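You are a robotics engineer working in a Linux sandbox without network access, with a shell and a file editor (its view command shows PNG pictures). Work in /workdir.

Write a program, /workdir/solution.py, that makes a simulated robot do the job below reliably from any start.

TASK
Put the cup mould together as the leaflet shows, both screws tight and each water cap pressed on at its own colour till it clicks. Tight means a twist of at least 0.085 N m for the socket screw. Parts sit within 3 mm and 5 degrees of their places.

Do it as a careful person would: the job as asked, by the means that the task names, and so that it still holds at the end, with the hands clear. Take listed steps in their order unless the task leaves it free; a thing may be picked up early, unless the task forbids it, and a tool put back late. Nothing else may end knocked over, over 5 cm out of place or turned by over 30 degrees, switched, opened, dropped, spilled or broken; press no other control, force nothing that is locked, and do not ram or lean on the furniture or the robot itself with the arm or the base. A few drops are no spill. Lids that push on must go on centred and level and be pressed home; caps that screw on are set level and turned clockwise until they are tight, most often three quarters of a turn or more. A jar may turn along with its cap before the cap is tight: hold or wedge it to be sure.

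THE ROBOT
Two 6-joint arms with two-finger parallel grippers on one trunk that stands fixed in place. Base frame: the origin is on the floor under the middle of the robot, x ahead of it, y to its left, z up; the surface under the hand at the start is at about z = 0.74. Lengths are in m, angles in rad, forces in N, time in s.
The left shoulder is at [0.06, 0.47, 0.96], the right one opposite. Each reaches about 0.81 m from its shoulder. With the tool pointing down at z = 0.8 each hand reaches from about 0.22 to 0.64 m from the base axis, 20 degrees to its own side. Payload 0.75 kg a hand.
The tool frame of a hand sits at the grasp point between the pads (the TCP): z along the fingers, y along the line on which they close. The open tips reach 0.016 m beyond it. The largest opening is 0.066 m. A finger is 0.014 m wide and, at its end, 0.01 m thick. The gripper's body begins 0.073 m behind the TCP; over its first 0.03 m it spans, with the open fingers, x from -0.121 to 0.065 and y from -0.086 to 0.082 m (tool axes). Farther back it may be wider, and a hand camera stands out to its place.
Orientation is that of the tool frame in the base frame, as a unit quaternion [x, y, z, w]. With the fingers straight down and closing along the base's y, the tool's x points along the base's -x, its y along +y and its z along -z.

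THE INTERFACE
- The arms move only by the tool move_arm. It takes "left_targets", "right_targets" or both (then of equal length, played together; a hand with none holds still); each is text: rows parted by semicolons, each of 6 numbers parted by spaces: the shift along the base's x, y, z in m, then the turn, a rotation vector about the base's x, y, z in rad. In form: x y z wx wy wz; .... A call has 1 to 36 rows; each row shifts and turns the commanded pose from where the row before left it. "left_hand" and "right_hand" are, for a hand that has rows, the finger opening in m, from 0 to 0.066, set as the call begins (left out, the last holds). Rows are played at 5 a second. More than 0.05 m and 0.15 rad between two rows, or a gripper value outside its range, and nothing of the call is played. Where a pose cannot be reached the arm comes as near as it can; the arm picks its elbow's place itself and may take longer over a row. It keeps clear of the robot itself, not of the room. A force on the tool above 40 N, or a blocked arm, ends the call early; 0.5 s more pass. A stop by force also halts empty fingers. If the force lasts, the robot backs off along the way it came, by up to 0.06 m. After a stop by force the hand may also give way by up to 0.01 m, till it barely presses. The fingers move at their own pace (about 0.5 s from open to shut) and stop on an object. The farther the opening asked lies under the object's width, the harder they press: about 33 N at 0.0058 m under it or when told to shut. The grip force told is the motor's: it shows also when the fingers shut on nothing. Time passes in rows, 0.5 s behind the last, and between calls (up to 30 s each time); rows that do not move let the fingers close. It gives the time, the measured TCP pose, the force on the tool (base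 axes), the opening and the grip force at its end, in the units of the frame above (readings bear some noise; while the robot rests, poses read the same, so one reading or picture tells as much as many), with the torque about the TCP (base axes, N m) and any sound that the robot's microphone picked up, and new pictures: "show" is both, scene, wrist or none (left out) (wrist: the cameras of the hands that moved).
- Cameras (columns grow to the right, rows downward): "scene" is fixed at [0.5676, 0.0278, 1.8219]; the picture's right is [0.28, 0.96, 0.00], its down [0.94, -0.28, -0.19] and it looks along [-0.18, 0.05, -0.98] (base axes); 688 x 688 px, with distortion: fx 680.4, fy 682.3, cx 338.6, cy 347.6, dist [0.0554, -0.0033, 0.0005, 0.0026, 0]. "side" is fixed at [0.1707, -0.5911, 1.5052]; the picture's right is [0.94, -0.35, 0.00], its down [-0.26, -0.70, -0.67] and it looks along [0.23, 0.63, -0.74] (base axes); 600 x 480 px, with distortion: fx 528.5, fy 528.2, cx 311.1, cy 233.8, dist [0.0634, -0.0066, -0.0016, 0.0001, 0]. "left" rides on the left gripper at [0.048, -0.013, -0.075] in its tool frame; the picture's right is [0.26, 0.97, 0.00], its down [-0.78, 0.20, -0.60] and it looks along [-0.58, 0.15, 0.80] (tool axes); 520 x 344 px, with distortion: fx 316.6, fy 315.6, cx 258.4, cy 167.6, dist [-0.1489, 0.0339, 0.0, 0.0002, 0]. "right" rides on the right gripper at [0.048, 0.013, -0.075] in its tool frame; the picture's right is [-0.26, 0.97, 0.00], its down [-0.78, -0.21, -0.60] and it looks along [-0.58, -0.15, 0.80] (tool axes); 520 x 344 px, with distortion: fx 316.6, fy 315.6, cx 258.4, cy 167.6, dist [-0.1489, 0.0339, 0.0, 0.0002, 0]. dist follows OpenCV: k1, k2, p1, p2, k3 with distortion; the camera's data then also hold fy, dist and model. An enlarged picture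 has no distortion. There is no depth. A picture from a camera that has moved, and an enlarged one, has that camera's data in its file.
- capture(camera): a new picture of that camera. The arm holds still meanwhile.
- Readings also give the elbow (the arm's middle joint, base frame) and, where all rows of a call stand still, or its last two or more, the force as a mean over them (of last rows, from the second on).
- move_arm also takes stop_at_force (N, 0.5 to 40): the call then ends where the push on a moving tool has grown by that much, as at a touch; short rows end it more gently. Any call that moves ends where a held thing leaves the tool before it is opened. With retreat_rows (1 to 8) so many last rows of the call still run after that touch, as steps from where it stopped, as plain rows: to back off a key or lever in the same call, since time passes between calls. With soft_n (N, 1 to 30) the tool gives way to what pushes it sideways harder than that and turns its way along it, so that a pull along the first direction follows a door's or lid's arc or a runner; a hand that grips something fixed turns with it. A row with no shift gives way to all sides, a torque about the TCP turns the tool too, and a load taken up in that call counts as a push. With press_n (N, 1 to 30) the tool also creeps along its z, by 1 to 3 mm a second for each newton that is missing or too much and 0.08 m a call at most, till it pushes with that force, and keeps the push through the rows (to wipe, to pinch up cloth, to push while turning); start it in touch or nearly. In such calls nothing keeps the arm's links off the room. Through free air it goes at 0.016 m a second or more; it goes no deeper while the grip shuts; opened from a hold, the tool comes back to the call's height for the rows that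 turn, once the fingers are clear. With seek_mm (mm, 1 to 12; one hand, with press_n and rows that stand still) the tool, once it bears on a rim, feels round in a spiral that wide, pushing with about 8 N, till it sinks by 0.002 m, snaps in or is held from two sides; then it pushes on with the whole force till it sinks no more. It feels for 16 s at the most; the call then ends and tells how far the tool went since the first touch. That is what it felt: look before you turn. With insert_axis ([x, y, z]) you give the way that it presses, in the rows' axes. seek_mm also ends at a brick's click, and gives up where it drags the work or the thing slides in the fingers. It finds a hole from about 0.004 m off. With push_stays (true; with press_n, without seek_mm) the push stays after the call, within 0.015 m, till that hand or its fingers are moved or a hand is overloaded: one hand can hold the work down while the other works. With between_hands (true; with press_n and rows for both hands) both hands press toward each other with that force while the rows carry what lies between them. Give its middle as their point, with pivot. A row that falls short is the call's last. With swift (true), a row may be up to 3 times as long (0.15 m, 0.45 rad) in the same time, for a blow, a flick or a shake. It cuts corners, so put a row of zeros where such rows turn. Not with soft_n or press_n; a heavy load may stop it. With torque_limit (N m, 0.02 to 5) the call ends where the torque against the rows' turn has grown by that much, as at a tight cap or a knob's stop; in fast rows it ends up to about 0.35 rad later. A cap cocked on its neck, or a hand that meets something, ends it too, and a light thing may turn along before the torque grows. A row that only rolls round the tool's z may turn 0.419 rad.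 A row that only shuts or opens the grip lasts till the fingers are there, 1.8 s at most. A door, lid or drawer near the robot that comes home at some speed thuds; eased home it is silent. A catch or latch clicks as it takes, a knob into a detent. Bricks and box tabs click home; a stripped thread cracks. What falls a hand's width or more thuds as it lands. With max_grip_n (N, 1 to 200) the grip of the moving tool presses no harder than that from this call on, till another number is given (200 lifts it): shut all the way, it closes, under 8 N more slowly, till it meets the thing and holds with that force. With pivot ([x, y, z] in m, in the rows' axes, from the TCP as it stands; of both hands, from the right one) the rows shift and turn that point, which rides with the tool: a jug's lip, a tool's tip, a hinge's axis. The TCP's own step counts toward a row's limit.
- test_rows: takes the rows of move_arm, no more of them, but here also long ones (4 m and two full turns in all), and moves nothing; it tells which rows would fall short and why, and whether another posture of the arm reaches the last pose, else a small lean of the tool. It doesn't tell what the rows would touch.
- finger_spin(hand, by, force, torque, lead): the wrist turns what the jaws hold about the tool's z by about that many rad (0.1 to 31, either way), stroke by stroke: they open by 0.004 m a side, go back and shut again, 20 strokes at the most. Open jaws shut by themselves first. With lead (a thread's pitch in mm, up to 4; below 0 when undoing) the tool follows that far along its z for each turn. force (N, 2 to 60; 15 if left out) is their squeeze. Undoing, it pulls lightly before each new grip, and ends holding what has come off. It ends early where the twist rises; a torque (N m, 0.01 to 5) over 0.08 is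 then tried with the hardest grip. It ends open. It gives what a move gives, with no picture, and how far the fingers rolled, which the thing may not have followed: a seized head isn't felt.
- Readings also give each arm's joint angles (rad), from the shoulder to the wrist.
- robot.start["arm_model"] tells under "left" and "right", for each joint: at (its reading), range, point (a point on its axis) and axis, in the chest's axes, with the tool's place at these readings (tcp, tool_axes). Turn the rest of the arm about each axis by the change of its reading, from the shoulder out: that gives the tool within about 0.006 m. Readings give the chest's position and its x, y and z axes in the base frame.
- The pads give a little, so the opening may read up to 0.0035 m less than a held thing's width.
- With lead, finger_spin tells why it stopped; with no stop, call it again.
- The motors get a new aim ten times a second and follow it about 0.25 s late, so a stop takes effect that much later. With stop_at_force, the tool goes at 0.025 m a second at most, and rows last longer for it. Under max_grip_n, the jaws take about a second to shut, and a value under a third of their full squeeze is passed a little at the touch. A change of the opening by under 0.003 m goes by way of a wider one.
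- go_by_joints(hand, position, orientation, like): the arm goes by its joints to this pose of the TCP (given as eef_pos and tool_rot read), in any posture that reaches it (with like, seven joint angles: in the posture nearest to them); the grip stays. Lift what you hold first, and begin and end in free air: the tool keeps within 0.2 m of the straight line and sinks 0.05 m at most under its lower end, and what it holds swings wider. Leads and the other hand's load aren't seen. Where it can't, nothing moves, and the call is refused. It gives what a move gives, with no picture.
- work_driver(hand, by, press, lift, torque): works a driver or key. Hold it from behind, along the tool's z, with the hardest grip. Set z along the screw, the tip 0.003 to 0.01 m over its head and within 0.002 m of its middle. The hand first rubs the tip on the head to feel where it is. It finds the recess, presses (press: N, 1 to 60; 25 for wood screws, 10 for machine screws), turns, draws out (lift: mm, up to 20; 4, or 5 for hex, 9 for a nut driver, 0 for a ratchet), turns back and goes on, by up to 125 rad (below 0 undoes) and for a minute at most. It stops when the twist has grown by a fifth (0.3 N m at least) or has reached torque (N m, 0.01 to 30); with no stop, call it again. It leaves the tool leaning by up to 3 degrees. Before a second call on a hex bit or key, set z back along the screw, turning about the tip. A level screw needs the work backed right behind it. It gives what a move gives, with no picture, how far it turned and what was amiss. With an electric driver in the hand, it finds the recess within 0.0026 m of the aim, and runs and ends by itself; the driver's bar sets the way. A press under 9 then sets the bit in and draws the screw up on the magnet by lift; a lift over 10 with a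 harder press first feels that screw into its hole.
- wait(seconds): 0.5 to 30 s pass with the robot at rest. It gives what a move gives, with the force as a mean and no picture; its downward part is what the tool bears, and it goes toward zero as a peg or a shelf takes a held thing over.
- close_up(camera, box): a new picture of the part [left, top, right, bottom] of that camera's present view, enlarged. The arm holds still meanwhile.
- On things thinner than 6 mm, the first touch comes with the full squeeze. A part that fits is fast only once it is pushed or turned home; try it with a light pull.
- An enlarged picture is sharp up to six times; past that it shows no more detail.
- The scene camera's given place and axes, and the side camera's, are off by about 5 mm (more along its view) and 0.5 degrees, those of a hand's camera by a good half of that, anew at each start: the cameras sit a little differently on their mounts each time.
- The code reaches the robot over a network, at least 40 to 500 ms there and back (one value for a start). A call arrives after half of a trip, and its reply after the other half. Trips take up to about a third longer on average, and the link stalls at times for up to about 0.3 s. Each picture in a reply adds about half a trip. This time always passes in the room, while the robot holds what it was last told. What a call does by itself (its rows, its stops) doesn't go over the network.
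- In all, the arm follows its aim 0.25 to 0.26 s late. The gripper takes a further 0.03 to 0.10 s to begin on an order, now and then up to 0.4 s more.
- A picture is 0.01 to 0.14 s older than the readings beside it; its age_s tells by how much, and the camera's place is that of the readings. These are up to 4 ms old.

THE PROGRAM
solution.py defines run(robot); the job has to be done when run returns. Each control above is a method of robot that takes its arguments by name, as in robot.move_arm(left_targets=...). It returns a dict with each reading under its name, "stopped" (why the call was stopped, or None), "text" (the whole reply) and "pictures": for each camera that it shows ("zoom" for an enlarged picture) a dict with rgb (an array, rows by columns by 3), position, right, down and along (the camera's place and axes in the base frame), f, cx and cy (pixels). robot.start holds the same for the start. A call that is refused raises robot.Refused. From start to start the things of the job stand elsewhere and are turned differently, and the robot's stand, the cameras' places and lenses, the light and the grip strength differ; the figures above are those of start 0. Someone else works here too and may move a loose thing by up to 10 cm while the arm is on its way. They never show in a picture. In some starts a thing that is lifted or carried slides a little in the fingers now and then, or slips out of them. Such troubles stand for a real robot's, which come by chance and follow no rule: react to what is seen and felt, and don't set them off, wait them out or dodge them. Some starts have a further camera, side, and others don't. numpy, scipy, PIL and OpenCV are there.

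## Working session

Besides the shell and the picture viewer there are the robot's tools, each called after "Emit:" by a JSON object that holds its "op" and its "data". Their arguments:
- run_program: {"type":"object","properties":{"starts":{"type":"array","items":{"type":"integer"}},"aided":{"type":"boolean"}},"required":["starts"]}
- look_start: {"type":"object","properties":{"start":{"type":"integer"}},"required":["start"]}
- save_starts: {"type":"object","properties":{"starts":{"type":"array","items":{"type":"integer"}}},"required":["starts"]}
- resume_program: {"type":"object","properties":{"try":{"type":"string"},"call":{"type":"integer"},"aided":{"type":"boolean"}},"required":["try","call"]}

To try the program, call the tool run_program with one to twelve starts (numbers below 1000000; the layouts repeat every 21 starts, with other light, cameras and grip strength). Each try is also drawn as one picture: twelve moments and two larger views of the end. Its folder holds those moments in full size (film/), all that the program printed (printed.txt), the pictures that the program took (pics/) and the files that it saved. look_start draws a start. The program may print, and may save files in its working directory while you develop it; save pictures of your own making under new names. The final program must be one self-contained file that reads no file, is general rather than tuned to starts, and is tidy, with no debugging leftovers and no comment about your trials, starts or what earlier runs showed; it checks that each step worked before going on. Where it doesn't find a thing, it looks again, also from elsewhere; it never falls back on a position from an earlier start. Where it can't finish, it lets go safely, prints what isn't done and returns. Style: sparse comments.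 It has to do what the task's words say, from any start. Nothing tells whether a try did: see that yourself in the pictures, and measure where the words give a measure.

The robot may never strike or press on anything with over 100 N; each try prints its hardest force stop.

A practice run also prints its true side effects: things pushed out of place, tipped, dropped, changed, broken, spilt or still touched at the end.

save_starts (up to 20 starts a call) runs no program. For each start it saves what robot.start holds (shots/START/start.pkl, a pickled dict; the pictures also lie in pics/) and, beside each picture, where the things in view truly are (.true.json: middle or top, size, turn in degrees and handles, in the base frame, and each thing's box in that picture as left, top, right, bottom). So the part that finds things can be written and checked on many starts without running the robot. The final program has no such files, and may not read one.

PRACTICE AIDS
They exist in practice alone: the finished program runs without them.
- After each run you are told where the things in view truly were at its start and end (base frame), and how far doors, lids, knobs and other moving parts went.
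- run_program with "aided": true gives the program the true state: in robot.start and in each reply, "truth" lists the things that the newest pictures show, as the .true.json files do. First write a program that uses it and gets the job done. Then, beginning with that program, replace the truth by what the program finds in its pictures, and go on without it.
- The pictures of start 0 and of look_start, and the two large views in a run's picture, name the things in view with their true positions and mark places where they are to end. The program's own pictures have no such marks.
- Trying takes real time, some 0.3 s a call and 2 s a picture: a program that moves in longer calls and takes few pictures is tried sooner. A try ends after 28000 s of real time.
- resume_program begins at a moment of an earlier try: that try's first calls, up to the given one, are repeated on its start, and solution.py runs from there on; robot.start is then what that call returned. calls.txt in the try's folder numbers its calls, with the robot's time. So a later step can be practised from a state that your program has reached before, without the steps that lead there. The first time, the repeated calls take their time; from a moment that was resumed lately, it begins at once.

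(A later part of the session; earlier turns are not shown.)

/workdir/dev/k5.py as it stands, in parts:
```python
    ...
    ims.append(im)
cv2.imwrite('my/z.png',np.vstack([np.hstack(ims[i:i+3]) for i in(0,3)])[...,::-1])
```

Emit:
{"op": "run_program", "data": {"starts": [2,6], "aided": true}}

```text
start 2: the program ran to its end; ended at 635 s after 365 calls; force stops 0; side effects: mould insert is still touched; picture: runs/011_start2/film.png
truly, at the start (base frame, m): blue stripper plate middle [0.28, 0.188, 0.745], turned -126.0 degrees; thick cavity plate middle [0.395, 0.244, 0.754], turned -90.0 degrees; black runner plate middle [0.523, 0.18, 0.747], turned 91.0 degrees; guide pillar middle [0.547, 0.03, 0.779], turned -90.0 degrees; copper core middle [0.568, -0.422, 0.767], turned -38.0 degrees; brass stripper ring middle [0.305, -0.435, 0.745], turned 146.0 degrees; steel cavity insert middle [0.299, -0.175, 0.76], turned 26.0 degrees; guide pillar middle [0.547, -0.015, 0.779], turned -90.0 degrees; copper core middle [0.486, -0.08, 0.767], turned -149.0 degrees; brass stripper ring middle [0.611, -0.106, 0.745], turned 89.0 degrees; steel cavity insert middle [0.291, -0.35, 0.76], turned 79.0 degrees; sprue bush middle [0.378, -0.296, 0.753], turned -166.0 degrees; wide locating ring middle [0.476, -0.477, 0.746], turned -97.0 degrees; socket screw middle [0.441, -0.24, 0.752], turned -78.0 degrees; socket screw middle [0.499, -0.283, 0.752], turned -34.0 degrees; blue water cap middle [0.276, 0.046, 0.753], turned 91.0 degrees
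truly, at the end (base frame, m): blue stripper plate middle [0.41, -0.07, 0.777], turned -90.0 degrees; thick cavity plate middle [0.411, -0.071, 0.796], turned -90.0 degrees; black runner plate middle [0.523, 0.18, 0.747], turned 91.0 degrees; guide pillar middle [0.41, 0.001, 0.787], turned -81.0 degrees; copper core middle [0.41, -0.1, 0.779], turned 34.0 degrees; brass stripper ring middle [0.41, -0.1, 0.777], turned -176.0 degrees; steel cavity insert middle [0.41, -0.101, 0.831], turned 22.0 degrees; guide pillar middle [0.411, -0.143, 0.787], turned -56.0 degrees; copper core middle [0.41, -0.04, 0.779], turned -140.0 degrees; brass stripper ring middle [0.41, -0.04, 0.777], turned 153.0 degrees; steel cavity insert middle [0.291, -0.35, 0.76], turned 79.0 degrees; sprue bush middle [0.378, -0.296, 0.753], turned -166.0 degrees; wide locating ring middle [0.476, -0.477, 0.746], turned -97.0 degrees; socket screw middle [0.441, -0.24, 0.752], turned -78.0 degrees; socket screw middle [0.499, -0.283, 0.752], turned -34.0 degrees; blue water cap middle [0.276, 0.046, 0.753], turned 91.0 degrees
  in hand 0.75 [ 0.99 -0.06 -0.66] [ 0.11  0.77 -0.  ]
[333 600s 522r]    locate 540 0.87 [-0.2 -0.  -0.6 -1.3 -0.2  0.4] 1.3
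[333 600s 522r]    hover [ 0.78  0.05 31.22  0.17 -0.29  0.09]
[336 602s 524r]    in hand 0.74 [ 0.95 -0.1  -0.57] [ 0.04  0.76 -0.  ]
[336 602s 525r]    locate 550 0.86 [ 0.1  0.1 -0.1 -0.6 -1.  -1.5] 1.9
[336 602s 525r]    hover [ 1.52 -2.01 31.77 -0.12 -0.08 -0.47]
[339 605s 527r]    in hand 0.55 [-0.67 -0.27 -0.07] [-0.3   3.07  0.  ]
[339 605s 527r]    locate 516 0.88 [-0.4  0.2 -0.2 -0.8 -0.2  0.8] 1.4
[339 605s 527r]    hover [-1.46  0.63 32.15  0.14  2.54  0.35]
[341 608s 528r]    ready [-0.24 -0.12 29.91  0.06 -0.07 -0.05]
[342 609s 530r]    pushed [ 0.51 -0.2  26.86  0.04 -0.19  0.34] [-0.9, -3.0, 7.7] 
[343 609s 531r]    in hand 0.73 [ 1.04  0.01 -0.63] [ 0.23  0.67 -0.  ]
[343 609s 531r]    locate 542 0.86 [-0.3  0.8  0.3  0.4 -1.3 -0.3] 2.1
[343 609s 531r]    stuck at [ 2.61  0.79 26.64  0.57 -2.67  0.34]
[347 614s 534r]    ready [ 0.68 -0.42 30.35 -0.14 -0.1   0.07]
[348 616s 536r]    pushed [ 2.51  0.87 26.91  0.18 -0.56  0.3 ] [1.2, 0.8, 7.4] 
[349 616s 536r]    in hand 0.74 [ 1.14  0.15 -0.6 ] [ 0.45  0.46 -0.  ]
[349 616s 536r]    locate 546 0.86 [-0.1  0.3  0.1 -0.9 -2.7 -0.8] 2.5
[349 616s 536r]    stuck at [ 2.8   1.16 27.07  0.28 -0.83  0.27]
[353 621s 540r]    ready [ 0.09  1.12 31.49  0.33  0.04  0.16]
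[354 623s 541r]    pushed [ 2.3  -0.32 26.58  0.02 -0.29 -0.23] [-1.1, -2.4, 8.1] 
[355 623s 542r]    in hand 0.6 [-0.83  0.22 -0.65] [ 0.59  3.71 -0.  ]
[355 623s 542r]    locate 531 0.88 [-0.7 -0.3 -0.3 -2.3  0.1  1.2] 2.1
[355 623s 542r]    stuck at [-0.42 -0.08 26.25  0.1   3.05 -0.19]
[359 628s 548r]    ready [-0.69  0.02 30.76  0.01  0.31 -0.1 ]
[360 629s 549r]    pushed [ 1.8  -0.08 26.37 -0.   -0.48  0.26] [0.3, -0.3, 9.0] 
[361 629s 550r]    in hand 0.75 [ 0.97  0.04 -0.55] [ 0.28  0.7  -0.  ]
[361 629s 551r]    locate 552 0.84 [ 0.3  0.5  0.2  2.2 -5.1 -2.1] 2.4
[361 629s 551r]    stuck at [ 4.39 -0.23 26.83 -0.4  -3.74  0.15]
[365 634s 554r]    ready [-0.06  0.75 29.17 -0.    0.11 -0.46]
Traceback (most recent call last):
  File "solution.py", line 1430, in run
    job.step(*step)
    ~~~~~~~~^^^^^^^
  File "solution.py", line 1410, in step
    self.put(plan, goal, [(rim - foot) * MM for rim in rims])
    ~~~~~~~~^^^^^^^^^^^^^^^^^^^^^^^^^^^^^^^^^^^^^^^^^^^^^^^^^
  File "solution.py", line 1377, in put
    raise Trouble(f"the {thing.kind} does not go in")
<run_path>.Trouble: the insert does not go in

start 6: the program ran to its end; ended at 556 s after 331 calls; force stops 0; side effects: none; picture: runs/011_start6/film.png
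truly, at the start (base frame, m): blue stripper plate middle [0.363, 0.371, 0.745], turned -130.0 degrees; thick cavity plate middle [0.485, 0.408, 0.754], turned -86.0 degrees; black runner plate middle [0.595, 0.367, 0.747], turned 83.0 degrees; guide pillar middle [0.597, 0.18, 0.779], turned -90.0 degrees; copper core middle [0.42, -0.338, 0.767], turned -47.0 degrees; brass stripper ring middle [0.549, -0.007, 0.745], turned -61.0 degrees; steel cavity insert middle [0.301, -0.065, 0.76], turned -18.0 degrees; guide pillar middle [0.597, 0.135, 0.779], turned -90.0 degrees; copper core middle [0.502, -0.098, 0.767], turned 172.0 degrees; brass stripper ring middle [0.479, -0.198, 0.745], turned 115.0 degrees; steel cavity insert middle [0.369, 0.176, 0.76], turned -25.0 degrees; sprue bush middle [0.4, 0.309, 0.753], turned 27.0 degrees; wide locating ring middle [0.4, -0.101, 0.746], turned -160.0 degrees; socket screw middle [0.55, 0.106, 0.752], turned 33.0 degrees; socket screw middle [0.641, 0.064, 0.752], turned 163.0 degrees; blue water cap middle [0.482, 0.238, 0.753], turned 68.0 degrees
truly, at the end (base frame, m): blue stripper plate middle [0.46, 0.08, 0.777], turned 90.0 degrees; thick cavity plate middle [0.459, 0.08, 0.796], turned -90.0 degrees; black runner plate middle [0.595, 0.367, 0.747], turned 83.0 degrees; guide pillar middle [0.46, 0.152, 0.787], turned -101.0 degrees; copper core middle [0.46, 0.111, 0.779], turned 33.0 degrees; brass stripper ring middle [0.46, 0.11, 0.777], turned -18.0 degrees; steel cavity insert middle [0.301, -0.065, 0.76], turned -18.0 degrees; guide pillar middle [0.46, 0.008, 0.787], turned -101.0 degrees; copper core middle [0.46, 0.05, 0.779], turned -145.0 degrees; brass stripper ring middle [0.46, 0.049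, 0.777], turned 179.0 degrees; steel cavity insert middle [0.3, 0.198, 0.76], turned -34.0 degrees; sprue bush middle [0.4, 0.309, 0.753], turned 27.0 degrees; wide locating ring middle [0.4, -0.101, 0.746], turned -160.0 degrees; socket screw middle [0.55, 0.106, 0.752], turned 33.0 degrees; socket screw middle [0.641, 0.064, 0.752], turned 163.0 degrees; blue water cap middle [0.482, 0.238, 0.753], turned 68.0 degrees
nd 0.98 [-0.03 -0.25  0.12] [-0.83 -0.03 -0.08]
[304 505s 449r]    locate 157 0.84 [-0.3 -0.  -0.4  0.1 -2.   0.2] 2.9
[306 507s 451r]    in hand 0.98 [-0.03 -0.25  0.12] [-0.85 -0.02 -0.08]
[306 507s 451r]    locate 163 0.81 [-0.2 -0.4  0.2 -0.5 -1.1 -0.2] 1.8
[306 507s 451r]    hover [-0.71 -0.52 43.5  -0.08  0.2   0.59]
[309 510s 453r]    in hand 0.98 [-0.03 -0.25  0.12] [-0.84 -0.02 -0.08]
[309 510s 453r]    locate 156 0.84 [-0.5 -0.4 -0.3 -0.3  0.1  0.6] 1.5
[309 510s 453r]    hover [ 0.75  0.59 43.69  0.34 -0.09 -0.04]
[311 511s 454r]    in hand 0.98 [-0.03 -0.24  0.12] [-0.82 -0.03 -0.09]
[311 511s 455r]    locate 157 0.82 [ 0.2 -0.2  0.2 -0.2 -1.3  0.4] 1.6
[311 511s 455r]    hover [ 0.28  0.3  44.73  0.11  0.17  0.05]
[311 511s 455r]    ready [ 0.28  0.3  44.73  0.11  0.17  0.05]
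[312 513s 456r]    pushed [ 3.07  0.58 37.83  0.39 -0.37 -0.  ] [0.9, -1.4, -1.2] 
[313 513s 457r]    in hand 0.98 [-0.02 -0.24  0.12] [-0.83 -0.03 -0.08]
[313 513s 457r]    locate 148 0.83 [-0.4  0.5 -0.3  1.6  0.3 -0.3] 1.8
[313 513s 457r]    stuck at [ 2.6   0.22 37.53  0.35 -0.31 -0.  ]
[317 518s 460r]    ready [ 0.65  0.58 43.73  0.19  0.39 -0.03]
[318 520s 461r]    pushed [-1.14 -0.51 34.57 -0.26  0.26 -0.11] [1.3, -0.9, -2.3] 
[319 522s 463r]    down [-1.36 -0.86 20.11 -0.38  0.3  -0.  ] [-1.0, 1.1, -1.5] 
[320 524s 465r]    down [-0.56 -0.94  7.48 -0.41  0.08  0.05] [1.7, -1.1, -2.0] 
[321 525s 468r]    down [-0.71 -0.67 -0.62 -0.23  0.01  0.01] [3.8, -2.7, 8.7] 
[324 529s 472r]    locate 374 0.79 [ 0.2 -0.4  0.4 -0.1 -1.  -1.2] 2.9
[324 529s 472r]    placed 0.98 [-0.8  0.3  0.3  5.  -3.1  2.7]
[324 529s 472r] checkpoint
[324 529s 488r] insert left 0.0 Stance(cost=np.float64(0.0), yaw=np.float64(-0.7445210975347976), opening=0.032) Stance(cost=np.float64(3.1250683916356357), yaw=np.float64(-0.72138197089269), opening=0.032) [0.3772 0.1777 0.74  ] [0.4678 0.1113 0.782 ]
[326 549s 497r]    locate 570 0.83 [ 0.3  0.4  0.2 -0.7  5.  -0.7] 3.7
[326 549s 497r]    seen insert 0.7 [-0.  -0.3 -0. ]
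[330 554s 500r]    at grasp 2 [-0.3  0.5  0.  -1.5 -1.6  1.1]
[331 556s 500r]    gripped 0.0 16.0 [ 0.3 -0.1  0.5 -2.9 -3.1  1.1]
Traceback (most recent call last):
  File "solution.py", line 1430, in run
    job.step(*step)
    ~~~~~~~~^^^^^^^
  File "solution.py", line 1409, in step
    self.take(thing, plan)
    ~~~~~~~~~^^^^^^^^^^^^^
  File "solution.py", line 1305, in take
    raise Trouble(f"the fingers missed the {kind}")
<run_path>.Trouble: the fingers missed the insert
```

```bash
cd /workdir; grep -v "locate\|in hand" runs/011_start2/printed.txt | sed 's/np.float64//g' | cut -c1-170 | sed -n 1,175p
```

```text
[11 16s 40r] missing []
[33 102s 105r] checkpoint
[33 102s 124r] core right 0.0 Stance(cost=(0.13502698428308604), yaw=(-0.4222409148472555), opening=0.044) Stance(cost=(1.8049999999998987), yaw=(0.8090307787204926), ope
[35 138s 140r]    seen core 0.65 [0.3 0.2 0. ]
[40 144s 143r]    at grasp 3 [  0.1   0.5  -0.8   5.7 -11.8   5.5]
[41 145s 143r]    gripped 0.0288 25.1 [ 0.8  0.5  0.8  5.4 -7.8  5.5]
[42 147s 145r]    lifted 0.0288 [0.5, -0.4, -6.5]
[47 154s 153r]    hover [-0.69 -2.26 23.97 -0.37 -0.15 -0.06]
[50 156s 155r]    hover [-1.07  0.47 24.42  0.41  0.61 -0.44]
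[52 158s 157r]    hover [-1.56  0.66 23.26  0.87  2.18  0.31]
[55 160s 160r]    hover [ 4.58 -0.62 23.03 -0.9  -2.42  0.09]
[57 163s 161r]    ready [ 0.98 -1.87 22.87 -0.17 -0.    0.07]
[58 165s 163r]    pushed [ 1.7  -1.45 20.4  -0.07 -0.46 -0.39] [-3.4, -4.8, 9.2] 
[59 165s 164r]    stuck at [-0.62  0.23 19.92  1.64  1.78 -0.39]
[63 169s 167r]    ready [-2.63  0.65 21.95  0.04  0.6   0.25]
[64 171s 168r]    pushed [ 0.69 -0.29 18.65  0.07 -0.31 -0.06] [-2.9, -1.7, 11.3] 
[65 171s 169r]    stuck at [ 2.92 -1.81 19.31 -1.66 -2.52 -0.08]
[69 176s 173r]    ready [ 1.27  0.1  20.75  0.19  0.03  0.03]
[70 177s 173r]    pushed [ 2.37 -0.78 19.1  -0.02 -0.42 -0.05] [2.2, 0.8, 12.7] 
[71 177s 174r]    stuck at [ 2.63  0.25 19.6   0.67 -0.49 -0.01]
[75 182s 178r]    ready [-1.15 -0.87 22.83 -0.09  0.16 -0.56]
[76 183s 179r]    pushed [-0.17  1.09 14.01  0.17  0.06  0.17] [0.9, 1.4, -0.2] 
[77 185s 181r]    down [ 0.16  0.6   0.48  0.07 -0.16 -0.12] [0.5, 2.3, 0.7] 
[80 188s 183r]    placed 0.9 [ 0.1 -0.1 -0.4 -0.2  1.7 -0. ]
[80 188s 183r] checkpoint
[80 188s 187r] core right 8.0 Stance(cost=(0.05587620920612299), yaw=(0.7386629906906795), opening=0.044) Stance(cost=(1.9076956354596513), yaw=(0.8827267475923826), open
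[82 195s 191r]    seen core 0.64 [-0.3 -0.9 -0. ]
[85 200s 195r]    at grasp 1 [ 0.2  1.2 -0.3  3.6 -6.4 -4. ]
[86 201s 196r]    gripped 0.0288 25.1 [-0.4  0.7 -1.5 -2.7 -6.7 -4.7]
[87 203s 197r]    lifted 0.0288 [1.2, 0.2, -6.1]
[92 208s 203r]    hover [ 1.34  0.47 22.7   0.07 -0.08 -0.2 ]
[95 210s 206r]    hover [-2.09 -0.73 20.5  -0.15  0.93 -0.21]
[98 213s 208r]    hover [ 2.32  0.02 25.98  0.03 -0.4  -0.18]
[100 214s 210r]    hover [-0.41  0.02 22.68  0.04 -0.18 -0.19]
[100 214s 210r]    ready [-0.41  0.02 22.68  0.04 -0.18 -0.19]
[101 216s 211r]    pushed [ 0.29 -0.07 14.93 -0.01 -0.01  0.2 ] [-5.5, -6.9, -0.7] 
[102 218s 212r]    down [ 0.84 -0.1   0.77  0.03 -0.   -0.08] [1.6, 0.8, -0.2] 
[105 221s 215r]    placed 0.88 [ 0.3  0.4 -0.3 -3.1  1.2 -0. ]
[105 221s 215r] checkpoint
[105 221s 241r] ring right 0.0 Stance(cost=(2.1490840376845113), yaw=(0.1558244752917638), opening=0.052) Stance(cost=(1.826436199752131), yaw=(0.8090307787204926), openi
[107 252s 254r]    seen ring 0.73 [ 0.9 -0.1 -0. ]
[110 256s 256r]    at grasp 1 [  0.6  -0.6   0.   -1.5 -14.1   0.1]
[111 258s 256r]    gripped 0.0356 24.4 [  2.1  -0.4  -0.   -0.5 -21.    0.1]
[112 259s 257r]    lifted 0.0356 [-0.7, 0.0, -4.5]
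[117 267s 265r]    hover [-2.03 -0.8  14.26  0.13 -0.11 -0.05]
[120 269s 268r]    hover [-0.15 -1.13 11.97 -0.15 -0.89  0.23]
[123 272s 270r]    hover [ 1.06  0.12 11.85  0.32  0.2   0.03]
[126 274s 272r]    hover [-0.07 -0.89 12.    0.05  0.31 -0.17]
[127 276s 273r]    ready [ 0.28  0.13 13.02  0.05  0.19 -0.06]
[128 278s 275r]    pushed [-0.63  0.25  6.15  0.1   0.08  0.32] [0.9, 1.5, 1.5] 
[129 279s 276r]    down [-1.03  0.71 -0.6  -0.05  0.14 -0.12] [1.4, 1.7, 7.5] 
[132 283s 279r]    placed 0.87 [-0.2 -0.  -0.3 -1.2 -0.6  0. ]
[132 283s 279r] checkpoint
[132 283s 284r] ring right 29.0 Stance(cost=(2.5960829151163938), yaw=(0.32213736482538563), opening=0.052) Stance(cost=(2.4135278820174015), yaw=(1.4063255231906813), op
[134 292s 289r]    seen ring 0.73 [0.3 0.5 0. ]
[139 299s 292r]    at grasp 3 [0.2 1.1 0.4 6.4 0.4 2.5]
[140 300s 293r]    gripped 0.0357 24.9 [0.2 1.1 0.4 6.4 0.4 2.5]
[141 302s 294r]    lifted 0.0357 [1.4, 1.2, -4.6]
[146 308s 301r]    hover [-0.43 -0.2  13.76  0.1   0.51 -0.14]
[149 311s 303r]    hover [ 0.16  0.57 13.61  0.3  -0.13  0.46]
[151 312s 305r]    hover [-0.09  0.09 13.07  0.01 -0.18  0.69]
[151 312s 305r]    ready [-0.09  0.09 13.07  0.01 -0.18  0.69]
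[152 314s 306r]    pushed [-0.26  0.56  3.99  0.03 -0.03  0.08] [0.5, -0.3, 2.2] 
[153 316s 307r]    down [ 0.56  0.14 -2.14 -0.06 -0.2   0.14] [-2.7, -2.9, 3.7] 
[156 319s 310r]    placed 0.84 [ 0.4  0.6 -0.3 -3.3 -0.3 -0. ]
[156 319s 310r] checkpoint
[156 319s 313r] pillar left 29.0 Stance(cost=(0.0025173259872924266), yaw=(-0.7223860601044102), opening=0.026000000000000002) Stance(cost=(0.08891320692731129), yaw=(-0.
[159 339s 323r]    seen pillar 0.57 [-0.   0.4 -0. ]
[165 346s 326r]    at grasp 4 [ 1.2 -0.3  1.5 -1.4 -0.2  2.2]
[166 347s 327r]    gripped 0.0109 25.0 [ 1.8 -1.   2.  -3.6 -4.9 -1.8]
[167 349s 328r]    lifted 0.0106 [3.3, -2.7, -5.5]
[172 354s 335r]    hover [ 0.33  2.85 23.26  0.15 -0.12  0.41]
[175 357s 337r]    hover [ 0.49  0.26 21.83 -0.03 -0.07 -0.78]
[178 359s 340r]    hover [-0.44  1.17 24.54  0.11 -0.3  -0.73]
[181 362s 343r]    hover [-0.94 -0.4  22.72 -0.31 -0.07 -0.71]
[183 364s 344r]    ready [-1.78  0.88 21.16 -0.04  0.32 -0.46]
[184 366s 345r]    pushed [-0.02  0.25 15.29  0.17  0.2  -0.16] [-0.3, 3.8, 1.1] 
[185 368s 347r]    down [-0.54  0.21  4.37  0.32  0.03 -0.2 ] [0.8, -1.3, 2.6] 
[186 369s 348r]    down [ 0.12  0.49 -0.24  0.2  -0.02 -0.25] [1.0, -0.4, 4.3] 
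[189 372s 350r]    placed 0.8 [-0.  -0.2 -0.2  3.7  2.7 -0. ]
[189 372s 350r] checkpoint
[189 372s 351r] pillar right 29.0 Stance(cost=(0.4924285782951594), yaw=(0.7494520529482347), opening=0.026000000000000002) Stance(cost=(0.3222548446750858), yaw=(1.27319
[193 390s 361r]    seen pillar 0.55 [ 0.1  0.1 -0. ]
[199 398s 364r]    at grasp 4 [-1.7 -0.1 -2.9  3.1 -4.6 -0.2]
[200 399s 365r]    gripped 0.0105 25.0 [-1.2 -0.6 -2.9  1.4 -6.2 -3. ]
[201 401s 366r]    lifted 0.0104 [1.1, 0.1, -4.7]
[206 406s 372r]    hover [-2.31  0.85 24.94  0.22 -0.16 -0.27]
[209 409s 374r]    hover [-3.37  0.84 23.02  0.06  1.7  -1.01]
[212 411s 377r]    hover [ 0.17  0.25 22.74  0.38 -1.37  0.59]
[215 414s 379r]    hover [ 0.78 -0.63 23.06 -0.15 -0.31 -0.61]
[217 416s 380r]    ready [ 0.98 -0.58 23.13 -0.21 -0.36 -0.42]
[218 418s 381r]    pushed [ 1.47 -0.59 16.96 -0.14 -0.31  0.04] [-2.0, -1.7, 1.8] 
[219 420s 382r]    down [-0.11 -0.35  5.05 -0.21  0.04  0.  ] [-2.2, -0.7, 2.6] 
[220 422s 382r]    down [-0.02 -0.37  0.57 -0.1   0.02  0.06] [-2.1, -2.2, 10.2] 
[223 426s 385r]    placed 0.89 [-0.1  0.  -0.1 -0.6 -1.4 -0. ]
[223 426s 385r] checkpoint
[223 426s 386r] stripper left 29.0 Stance(cost=(3.476816617068889), yaw=(4.079153195002112), opening=0.066) Stance(cost=(2.563170464789874), yaw=(-1.57030571188927), open
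[226 442s 393r]    seen stripper 0.77 [ 1.1  0.7 -0. ]
[230 447s 395r]    at grasp 2 [ -1.    0.2  -0.5   4.1 -14.9  -3.9]
[231 448s 396r]    gripped 0.0513 25.5 [ -1.1  -0.1  -0.6   4.7 -17.1  -6. ]
[232 450s 397r]    lifted 0.0513 [1.2, -1.0, -6.0]
[237 456s 403r]    hover [-0.46 -0.65 51.9   0.02  0.26 -0.02]
[240 458s 405r]    hover [ 0.51 -0.48 53.46 -0.1  -0.31 -0.33]
[243 461s 407r]    hover [-0.05  1.33 54.54 -0.08 -0.43 -0.08]
[246 463s 409r]    hover [-0.09  0.92 53.77  0.14 -0.2   0.35]
[248 466s 410r]    ready [ 0.17 -1.29 52.63  0.   -0.25  0.14]
[249 468s 411r]    pushed [ 1.11  0.2  46.87  0.33 -0.3   0.02] [-6.6, 7.0, -0.2] 
[250 470s 412r]    down [ 0.29 -0.38 36.94  0.28 -0.12 -0.12] [1.4, -1.6, 1.5] 
[251 471s 413r]    down [ 0.81 -0.07 26.97  0.37 -0.2  -0.2 ] [-0.8, -0.1, 1.0] 
[252 473s 414r]    down [ 0.06 -0.67 17.92  0.39 -0.17 -0.27] [0.6, -0.7, 0.7] 
[254 474s 416r]    hover [-0.92 -0.69 14.35  0.22 -0.01  0.08]
[257 476s 418r]    hover [-2.16 -0.58 11.97  1.1   0.22 -0.04]
[260 479s 421r]    hover [-1.   -0.1  12.05  0.44  0.25  0.21]
[263 482s 423r]    hover [ 0.95 -0.79 10.48 -0.55 -0.69  0.25]
[265 484s 425r]    ready [ 0.89  0.4  13.69 -0.59 -0.12  0.13]
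[266 486s 426r]    pushed [ 1.07  0.44  7.66  0.11 -0.22 -0.35] [0.4, -1.4, 1.0] 
[267 486s 426r]    stuck at [ 0.94  0.56  7.4   0.14 -0.23 -0.37]
[271 491s 430r]    ready [ 2.06 -0.12 16.01  0.08  0.16 -0.11]
[272 493s 431r]    pushed [ 1.98  1.08  9.14 -0.08 -0.28 -0.04] [-0.2, 0.0, 4.1] 
[273 493s 432r]    stuck at [ 0.82  1.55 10.54  0.66  0.22 -0.14]
[277 498s 435r]    ready [ 0.3   0.32 13.25 -0.25 -0.07 -0.45]
[278 500s 437r]    pushed [ 0.27  1.7   6.94 -0.02 -0.01 -0.19] [0.9, 1.1, 1.5] 
[279 501s 439r]    down [ 0.79  1.27  0.98 -0.02 -0.32 -0.2 ] [-1.9, 3.1, 5.4] 
[280 502s 440r]    down [ 1.17  1.32  0.81  0.26 -0.22 -0.22] [-2.7, 4.1, 8.6] 
[281 504s 441r]    down [ 0.92  1.78  0.56  0.21 -0.41 -0.29] [-7.6, 11.8, 3.6] 
[284 507s 444r]    placed 0.99 [ 0.8 -1.2 -0.5 -1.6  3.7 -0.3]
[284 507s 444r] checkpoint
[284 507s 444r] cavity left 29.0 Stance(cost=(0.7690648999511662), yaw=(-1.572335923772583), opening=0.066) Stance(cost=(0.3741410259896266), yaw=(-1.57030571188927), ope
[286 512s 448r]    seen cavity 0.82 [ 0.4 -0.  -0. ]
[290 518s 450r]    at grasp 2 [-0.3 -0.5 -0.5  0.2 -2.2  5.2]
[291 520s 451r]    gripped 0.0518 24.7 [-0.4  0.3 -1.2  0.5  1.   7.7]
[292 521s 452r]    lifted 0.0518 [1.5, -0.8, -10.9]
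[297 527s 458r]    hover [-2.35  2.04 41.22 -0.16  0.24  0.18]
[300 530s 461r]    hover [-1.35  0.88 42.92 -0.51  0.61  0.11]
[303 532s 463r]    hover [-0.44 -0.1  44.2  -0.53  0.44  0.03]
[306 535s 465r]    hover [ 3.88  2.54 48.94  0.25 -0.57 -0.2 ]
[308 537s 467r]    ready [ 1.81  1.49 45.77 -0.16 -0.11  0.21]
[309 539s 468r]    pushed [ 0.31  0.86 29.6  -0.21  0.33 -0.11] [0.3, -1.5, -2.4] 
[310 541s 470r]    down [-0.96 -1.14 10.61 -0.33  0.43 -0.24] [-2.1, 1.7, -2.2] 
[311 543s 472r]    down [ 0.95 -0.06  1.03 -0.03 -0.25 -0.43] [-6.7, 8.9, 6.4] 
[312 544s 474r]    down [ 1.32  0.56  0.06  0.01 -0.35 -0.17] [-2.1, 4.5, 9.4] 
[315 547s 477r]    placed 0.99 [ 0.6 -1.2  0.1  0.1  0.6 -0.5]
[315 547s 477r] checkpoint
[315 547s 497r] insert right 0.0 Stance(cost=(0.0), yaw=(0.881682791352122), opening=0.032) Stance(cost=(3.1193672502401277), yaw=(0.8090307787204926), opening=0.032) [ 0
[320 585s 511r]    seen insert 0.74 [-0.2  0.1 -0. ]
[323 590s 513r]    at grasp 1 [ -0.9  -1.1  -0.4   7.7 -10.    2.5]
[324 591s 514r]    gripped 0.0172 24.7 [ -0.5  -0.6  -0.8  10.  -12.    2.5]
[325 592s 515r]    lifted 0.0172 [0.1, -0.1, -5.2]
[330 597s 520r]    hover [-1.48  0.14 31.78  0.34  1.13  0.3 ]
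[333 600s 522r]    hover [ 0.78  0.05 31.22  0.17 -0.29  0.09]
[336 602s 525r]    hover [ 1.52 -2.01 31.77 -0.12 -0.08 -0.47]
[339 605s 527r]    hover [-1.46  0.63 32.15  0.14  2.54  0.35]
[341 608s 528r]    ready [-0.24 -0.12 29.91  0.06 -0.07 -0.05]
[342 609s 530r]    pushed [ 0.51 -0.2  26.86  0.04 -0.19  0.34] [-0.9, -3.0, 7.7] 
[343 609s 531r]    stuck at [ 2.61  0.79 26.64  0.57 -2.67  0.34]
[347 614s 534r]    ready [ 0.68 -0.42 30.35 -0.14 -0.1   0.07]
[348 616s 536r]    pushed [ 2.51  0.87 26.91  0.18 -0.56  0.3 ] [1.2, 0.8, 7.4] 
[349 616s 536r]    stuck at [ 2.8   1.16 27.07  0.28 -0.83  0.27]
[353 621s 540r]    ready [ 0.09  1.12 31.49  0.33  0.04  0.16]
[354 623s 541r]    pushed [ 2.3  -0.32 26.58  0.02 -0.29 -0.23] [-1.1, -2.4, 8.1] 
[355 623s 542r]    stuck at [-0.42 -0.08 26.25  0.1   3.05 -0.19]
[359 628s 548r]    ready [-0.69  0.02 30.76  0.01  0.31 -0.1 ]
[360 629s 549r]    pushed [ 1.8  -0.08 26.37 -0.   -0.48  0.26] [0.3, -0.3, 9.0] 
[361 629s 551r]    stuck at [ 4.39 -0.23 26.83 -0.4  -3.74  0.15]
[365 634s 554r]    ready [-0.06  0.75 29.17 -0.    0.11 -0.46]
Traceback (most recent call last):
  File "solution.py", line 1430, in run
    job.step(*step)
    ~~~~~~~~^^^^^^^
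  File "solution.py", line 1410, in step
    self.put(plan, goal, [(rim - foot) * MM for rim in rims])
    ~~~~~~~~^^^^^^^^^^^^^^^^^^^^^^^^^^^^^^^^^^^^^^^^^^^^^^^^^
  File "solution.py", line 1377, in put
    raise Trouble(f"the {thing.kind} does not go in")
<run_path>.Trouble: the insert does not go in
```

View /workdir/runs/011_start2/film.png

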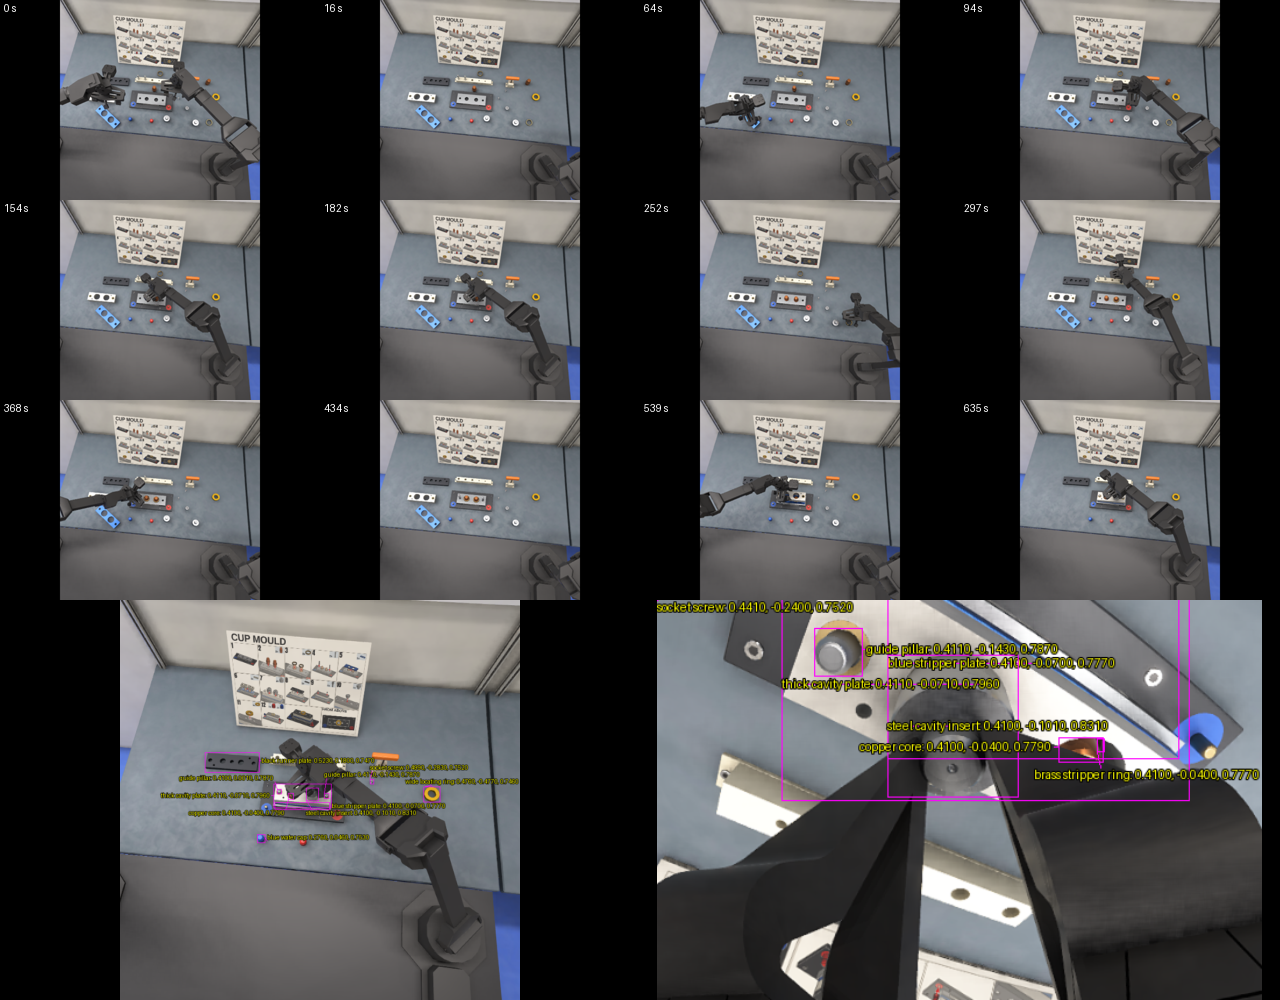

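```bash
cd /workdir; ls runs/011_start2/pics | tail -30; tail -32 runs/011_start2/calls.txt | cut -c1-200; cat runs/011_start2/pics/$(ls runs/011_start2/pics | grep json | tail -1) | head -c 1500
```

```text
333_left.json
333_left.png
336_left.json
336_left.png
339_left.json
339_left.png
349_left.json
349_left.png
355_right.json
355_right.png
361_right.json
361_right.png
363_right.json
363_right.png
365_right.json
365_right.png
368_right.json
368_right.png
371_right.json
371_right.png
374_right.json
374_right.png
379_right.json
379_right.png
385_right.json
385_right.png
391_right.json
391_right.png
397_right.json
397_right.png
334 601.4 s move_arm
335 602.5 s move_arm
336 602.6 s capture
337 604.1 s move_arm
338 605.2 s move_arm
339 605.3 s capture
340 606.7 s move_arm
341 607.7 s move_arm
342 609.4 s move_arm
343 609.5 s capture
344 611.1 s move_arm
345 612.2 s move_arm
346 613.2 s move_arm
347 614.2 s move_arm
348 615.9 s move_arm
349 616.0 s capture
350 617.6 s move_arm
351 618.8 s move_arm
352 619.8 s move_arm
353 620.8 s move_arm
354 622.7 s move_arm
355 622.8 s capture
356 624.5 s move_arm
357 625.6 s move_arm
358 626.6 s move_arm
359 627.7 s move_arm
360 629.3 s move_arm
361 629.7 s capture
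362 631.3 s move_arm
363 632.3 s move_arm
364 633.4 s move_arm
365 634.5 s move_arm
{"position": [0.3676, -0.1295, 0.9263], "right": [-0.4916, 0.8708, 0.0057], "down": [0.6715, 0.3748, 0.6392], "along": [0.5544, 0.318, -0.7691], "f": 316.6, "cx": 258.4, "cy": 167.6, "fy": 315.6, "dist": [-0.1489, 0.0339, 0.0, 0.0002, 0], "model": "radial", "age_s": 0.101}
```

```bash
cd /workdir; cat > dev/sheet.py <<'E'
import sys,cv2,numpy as np,glob
# sheet.py run cols scale pic...
run,cols,scale=sys.argv[1],int(sys.argv[2]),float(sys.argv[3])
ims=[]
for n in sys.argv[4:]:
    f=glob.glob(f'runs/{run}/pics/{int(n):03d}_*.png')[0]; im=cv2.imread(f); im=cv2.resize(im,(int(520*scale),int(344*scale)),interpolation=cv2.INTER_CUBIC); cv2.putText(im,n,(4,16),0,.6,(0,255,255),2); ims.append(im)
while len(ims)%cols: ims.append(ims[0]*0)
cv2.imwrite('my/z.png',np.vstack([np.hstack(ims[i:i+cols]) for i in range(0,len(ims),cols)]))
E
ls runs/011_start2/pics | grep png | tr '\n' ' '; python3 dev/sheet.py 011_start2 2 1.3 361 365 379 385 391 397
```

```text
000_left.png 000_right.png 000_scene.png 000_side.png 006_scene.png 007_zoom.png 008_zoom.png 009_zoom.png 010_zoom.png 012_zoom.png 013_zoom.png 014_zoom.png 017_left.png 019_left.png 022_left.png 024_left.png 027_left.png 033_right.png 035_right.png 038_right.png 041_right.png 043_right.png 046_right.png 055_right.png 057_right.png 060_right.png 063_right.png 065_right.png 068_right.png 073_right.png 079_right.png 086_right.png 096_right.png 099_right.png 105_right.png 107_right.png 110_right.png 113_right.png 116_right.png 118_right.png 124_right.png 127_right.png 133_right.png 135_right.png 138_right.png 141_right.png 144_right.png 147_right.png 154_right.png 156_right.png 165_right.png 167_right.png 169_right.png 172_right.png 174_right.png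 180_right.png 184_left.png 194_left.png 196_left.png 198_left.png 201_left.png 204_left.png 207_left.png 216_left.png 221_right.png 230_right.png 232_right.png 234_right.png 237_right.png 241_right.png 244_right.png 252_right.png 256_left.png 263_left.png 265_left.png 267_left.png 271_left.png 274_left.png 277_left.png 285_left.png 288_left.png 291_left.png 294_left.png 299_left.png 305_left.png 316_left.png 319_left.png 326_left.png 328_left.png 330_left.png 333_left.png 336_left.png 339_left.png 349_left.png 355_right.png 361_right.png 363_right.png 365_right.png 368_right.png 371_right.png 374_right.png 379_right.png 385_right.png 391_right.png 397_right.png 
```

View /workdir/my/z.png

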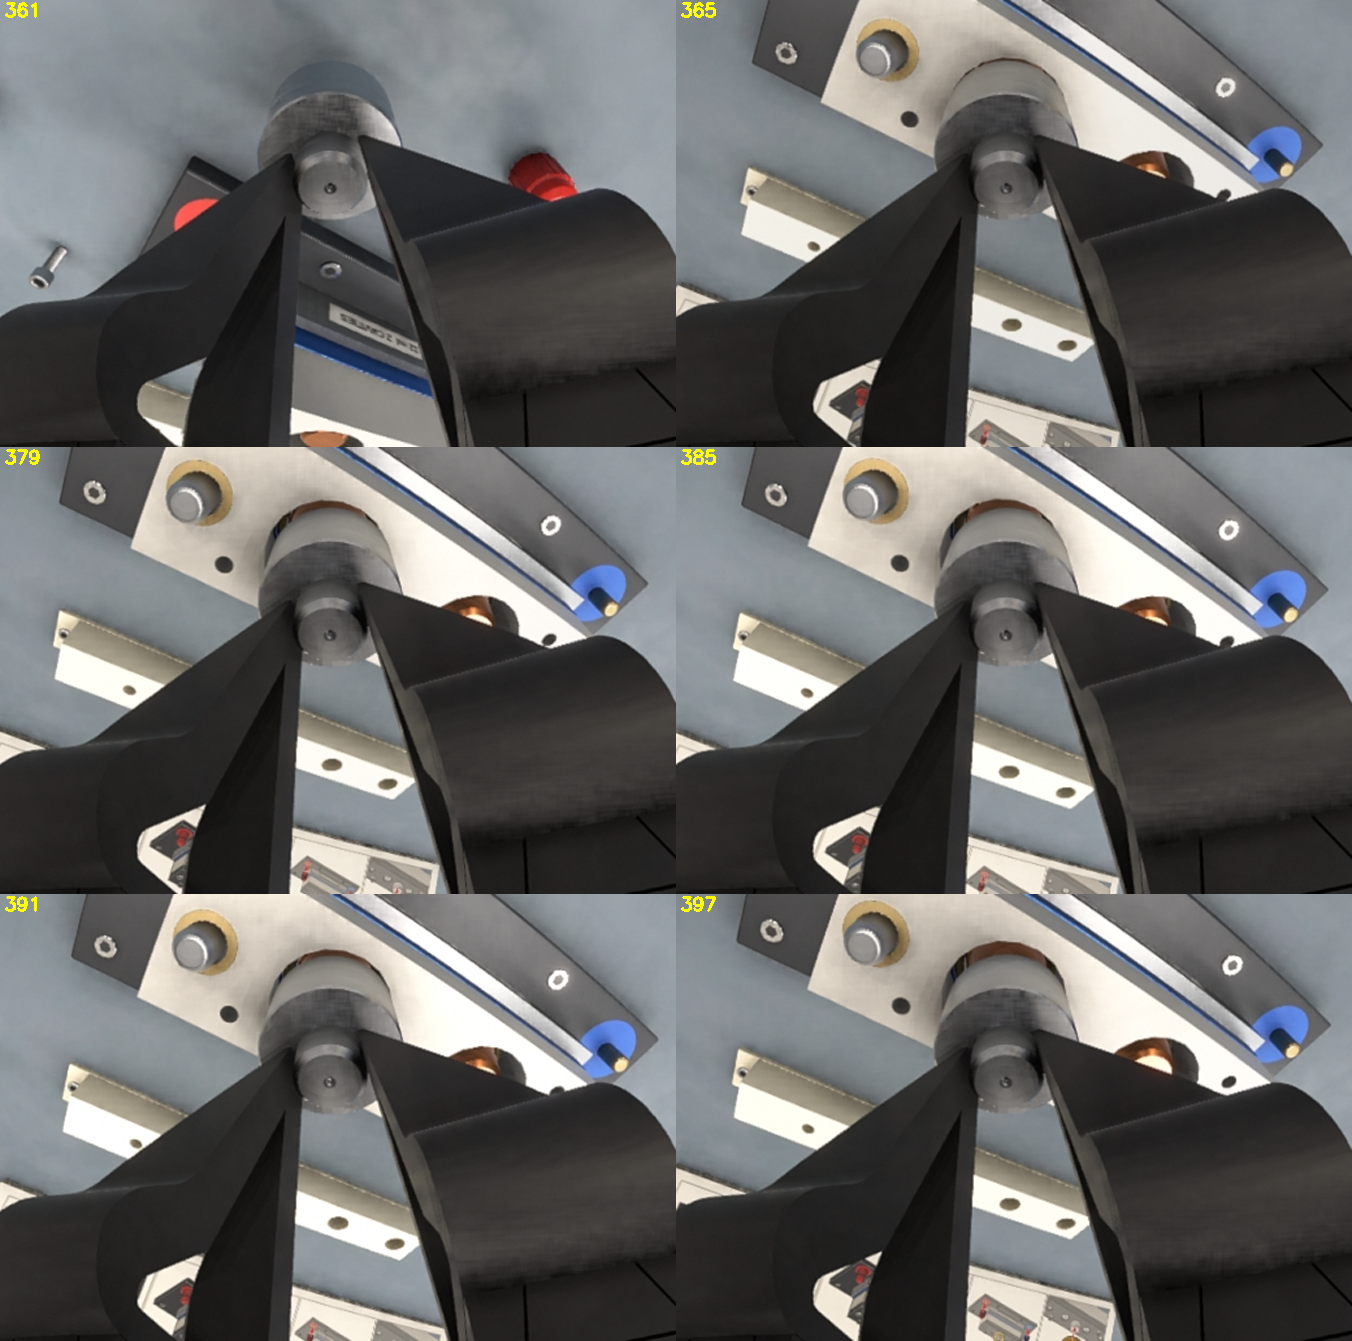

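```bash
cd /workdir; grep "in hand" runs/011_start2/printed.txt | cut -c1-100 | awk '{printf "%s%s", $0, (NR%2?"   |  ":"\n")}' | sed 's/  */ /g'; grep "in hand" runs/011_start6/printed.txt | cut -c1-100 | awk 'NR%3==0'| sed 's/  */ /g'; python3 dev/sheet.py 011_start2 3 1.0 55 63 73 105 133 198 230 267 330
```

```text
[43 147s 146r] in hand 0.83 [ 0.31 -0.3 1.35] [-0.35 0.56 0. ] | [45 152s 150r] in hand 0.85 [ 0.26 -0.17 1.29] [-0.15 0.63 0. ]
[47 154s 153r] in hand 0.83 [ 0.38 -0.3 1.27] [-0.3 0.53 0. ] | [50 156s 155r] in hand 0.78 [ 0.11 -0.12 1.26] [-0.09 0.83 0. ]
[52 158s 157r] in hand 0.54 [-1.86 0.5 1.44] [ 0.48 2.7 -0. ] | [55 160s 160r] in hand 0.87 [ 0.4 -0.29 1.28] [-0.29 0.51 0. ]
[59 165s 164r] in hand 0.62 [-1.93 1.34 1.47] [ 1.41 2.76 -0. ] | [65 171s 169r] in hand 0.87 [ 0.34 -0.31 1.31] [-0.33 0.62 0. ]
[71 177s 174r] in hand 0.82 [ 0.26 -0. 1.45] [0.36 0.64 0. ] | [88 203s 198r] in hand 0.9 [-0.03 -0.03 -0.7 ] [0.25 0.25 0. ]
[90 206s 201r] in hand 0.9 [-0. -0.06 -0.72] [0.23 0.25 0. ] | [92 208s 203r] in hand 0.88 [ 0.02 -0.04 -0.68] [0.24 0.2 0. ]
[95 210s 205r] in hand 0.89 [-0.1 -0.02 -0.7 ] [0.27 0.35 0. ] | [98 213s 208r] in hand 0.88 [ 0.01 -0.05 -0.67] [0.24 0.2 0. ]
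[100 214s 210r] in hand 0.89 [ 0.01 -0.04 -0.66] [0.24 0.18 0. ] | [113 259s 258r] in hand 0.9 [ 0.74 -0.22 -0.55] [0.22 0.93 0. ]
[115 265s 262r] in hand 0.87 [ 0.76 -0.22 -0.65] [0.22 0.91 0. ] | [117 267s 265r] in hand 0.69 [ 0.78 -0.19 -0.48] [0.33 0.59 0. ]
[120 269s 267r] in hand 0.67 [ 0.82 -0.23 -0.5 ] [0.14 0.43 0. ] | [123 272s 270r] in hand 0.71 [ 0.76 -0.21 -0.57] [0.27 0.79 0. ]
[126 274s 272r] in hand 0.68 [ 0.83 -0.22 -0.52] [0.23 0.46 0. ] | [142 302s 295r] in hand 0.89 [-0.53 -0.1 -0.2 ] [-0.18 -0.11 0. ]
[144 306s 298r] in hand 0.85 [-0.42 -0.15 -0.34] [-0.19 -0.27 0. ] | [146 308s 301r] in hand 0.61 [-0.4 -0.26 -0.57] [-0.47 0.33 0. ]
[149 311s 303r] in hand 0.62 [-0.48 -0.15 -0.37] [-0.21 -0.03 0. ] | [151 312s 304r] in hand 0.65 [-0.46 -0.16 -0.37] [-0.23 -0.08 0. ]
[168 349s 329r] in hand 0.89 [ 2.3 0.02 -0.9 ] [-0.09 -1.15 -0. ] | [170 352s 332r] in hand 0.82 [ 2.19 0.03 -0.91] [-0.06 -1.16 -0. ]
[172 354s 335r] in hand 0.85 [ 2.07 0.03 -0.66] [-0.05 -1.29 -0. ] | [175 357s 337r] in hand 0.82 [ 2.03 0.03 -0.73] [-0.07 -1.14 -0. ]
[178 359s 340r] in hand 0.81 [ 2.12 0.05 -0.69] [-0.05 -1.29 -0. ] | [181 362s 342r] in hand 0.83 [ 1.91 0.01 -0.71] [-0.08 -1.08 -0. ]
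[202 401s 367r] in hand 0.82 [ 1.36 -0.13 -0.43] [-0.23 -2.05 -0. ] | [204 404s 370r] in hand 0.85 [ 1.88 0.15 -0.63] [ 0.14 -2.46 0. ]
[206 406s 372r] in hand 0.91 [ 1.79 0.1 -0.58] [-0.01 -2.6 0. ] | [209 409s 374r] in hand 0.9 [-0.36 0.38 -0.73] [ 0.24 -0.73 0. ]
[212 411s 376r] in hand 0.92 [ 1.83 0.07 -0.61] [ 0.02 -2.5 0. ] | [215 414s 379r] in hand 0.91 [ 1.81 0.05 -0.57] [-0.04 -2.63 0. ]
[233 450s 397r] in hand 0.91 [ 2.24 0.06 -0.86] [-0.47 -0.83 0.09] | [235 454s 401r] in hand 0.91 [ 2.44 0.07 -0.96] [-0.78 -0.75 -0.01]
[237 456s 402r] in hand 0.89 [ 2.56 0.08 -1.01] [-0.58 -0.79 -0.02] | [240 458s 405r] in hand 0.91 [ 2.52 0.08 -0.99] [-0.65 -0.78 -0.02]
[243 461s 407r] in hand 0.91 [ 2.51 0.07 -1. ] [-0.66 -0.76 -0.01] | [246 463s 409r] in hand 0.91 [ 2.57 0.08 -1.02] [-0.6 -0.78 -0.02]
[254 474s 416r] in hand 0.84 [ 1.92 0.19 -0.64] [-0.36 -0.66 -0.16] | [257 476s 418r] in hand 0.64 [0.86 0.46 0.22] [ 0.26 -0.26 -0.21]
[260 479s 421r] in hand 0.61 [0.51 0.54 0.49] [ 0.54 0.03 -0.3 ] | [263 482s 423r] in hand 0.78 [ 2.21 0.11 -0.91] [-0.47 -0.84 -0.04]
[267 486s 426r] in hand 0.72 [ 2.36 0.15 -0.94] [-0.44 -0.85 -0.04] | [273 493s 432r] in hand 0.62 [0.97 0.47 0.15] [ 0.34 -0.37 -0.06]
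[293 521s 453r] in hand 0.91 [-0.1 0.09 -0.98] [ 0.04 -0.1 -0.29] | [295 526s 456r] in hand 0.93 [-0.14 0.07 -0.99] [-0.02 -0.1 -0.32]
[297 527s 458r] in hand 0.94 [-0.11 0.06 -1.01] [-0.02 -0.11 -0.31] | [300 530s 460r] in hand 0.94 [-0.14 0.07 -0.99] [ 0. -0.1 -0.32]
[303 532s 463r] in hand 0.94 [-0.14 0.07 -0.99] [ 0. -0.11 -0.33] | [306 535s 465r] in hand 0.94 [-0.14 0.07 -1. ] [-0. -0.1 -0.31]
[326 592s 515r] in hand 0.8 [ 0.85 -0.12 -0.64] [ 0.02 0.92 -0. ] | [328 595s 518r] in hand 0.75 [ 0.89 -0.09 -0.6 ] [ 0.08 0.86 -0. ]
[330 597s 520r] in hand 0.73 [ 0.23 0.05 -0.47] [ 0.26 1.83 -0. ] | [333 600s 522r] in hand 0.75 [ 0.99 -0.06 -0.66] [ 0.11 0.77 -0. ]
[336 602s 524r] in hand 0.74 [ 0.95 -0.1 -0.57] [ 0.04 0.76 -0. ] | [339 605s 527r] in hand 0.55 [-0.67 -0.27 -0.07] [-0.3 3.07 0. ]
[343 609s 531r] in hand 0.73 [ 1.04 0.01 -0.63] [ 0.23 0.67 -0. ] | [349 616s 536r] in hand 0.74 [ 1.14 0.15 -0.6 ] [ 0.45 0.46 -0. ]
[355 623s 542r] in hand 0.6 [-0.83 0.22 -0.65] [ 0.59 3.71 -0. ] | [361 629s 550r] in hand 0.75 [ 0.97 0.04 -0.55] [ 0.28 0.7 -0. ]
[49 151s 158r] in hand 0.81 [ 1. -0.4 0.05] [-0.59 0.61 0. ]
[58 159s 165r] in hand 0.84 [ 0.98 -0.4 -0.01] [-0.61 0.74 0. ]
[83 196s 196r] in hand 0.82 [ 1.04 -0.16 -0.69] [0.01 0.28 0. ]
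[91 204s 205r] in hand 0.86 [ 1.06 -0.17 -0.69] [-0. 0.26 0. ]
[115 255s 255r] in hand 0.85 [ 1.19 -0.27 -0.35] [-0.71 -0.22 -0. ]
[123 263s 262r] in hand 0.62 [ 1.26 -0.29 -0.31] [-0.79 -0.41 -0. ]
[143 295s 289r] in hand 0.63 [-0.04 -0.23 -0.22] [-0.33 -0.26 0. ]
[152 302s 296r] in hand 0.63 [-0.01 -0.25 -0.18] [-0.36 -0.42 0. ]
[166 318s 309r] in hand 0.53 [-1.28 -0.24 0.09] [-0.35 10.85 0. ]
[189 361s 341r] in hand 0.55 [-1.3 0.06 -0.62] [ 0.91 1.48 -0. ]
[198 369s 350r] in hand 0.55 [-2.03 -0.41 -0.91] [0.39 2.27 0. ]
[223 402s 374r] in hand 0.85 [ 0.14 -0.22 0.29] [-0.39 0.1 -0. ]
[231 409s 380r] in hand 0.85 [ 0.11 -0.27 0.4 ] [-0.42 0.01 -0. ]
[251 441s 401r] in hand 0.83 [-0.17 0.07 -0.04] [-0.17 -0.37 -0.23]
[259 447s 407r] in hand 0.82 [-0.15 0.06 -0. ] [-0.15 -0.56 -0.22]
[272 463s 418r] in hand 0.76 [ 0.03 -0.02 -0.27] [-0.01 -0.76 -0.12]
[282 473s 427r] in hand 0.75 [ 0.04 -0.03 -0.26] [-0.02 -0.75 -0.12]
[306 507s 451r] in hand 0.98 [-0.03 -0.25 0.12] [-0.85 -0.02 -0.08]
[313 513s 457r] in hand 0.98 [-0.02 -0.24 0.12] [-0.83 -0.03 -0.08]
```

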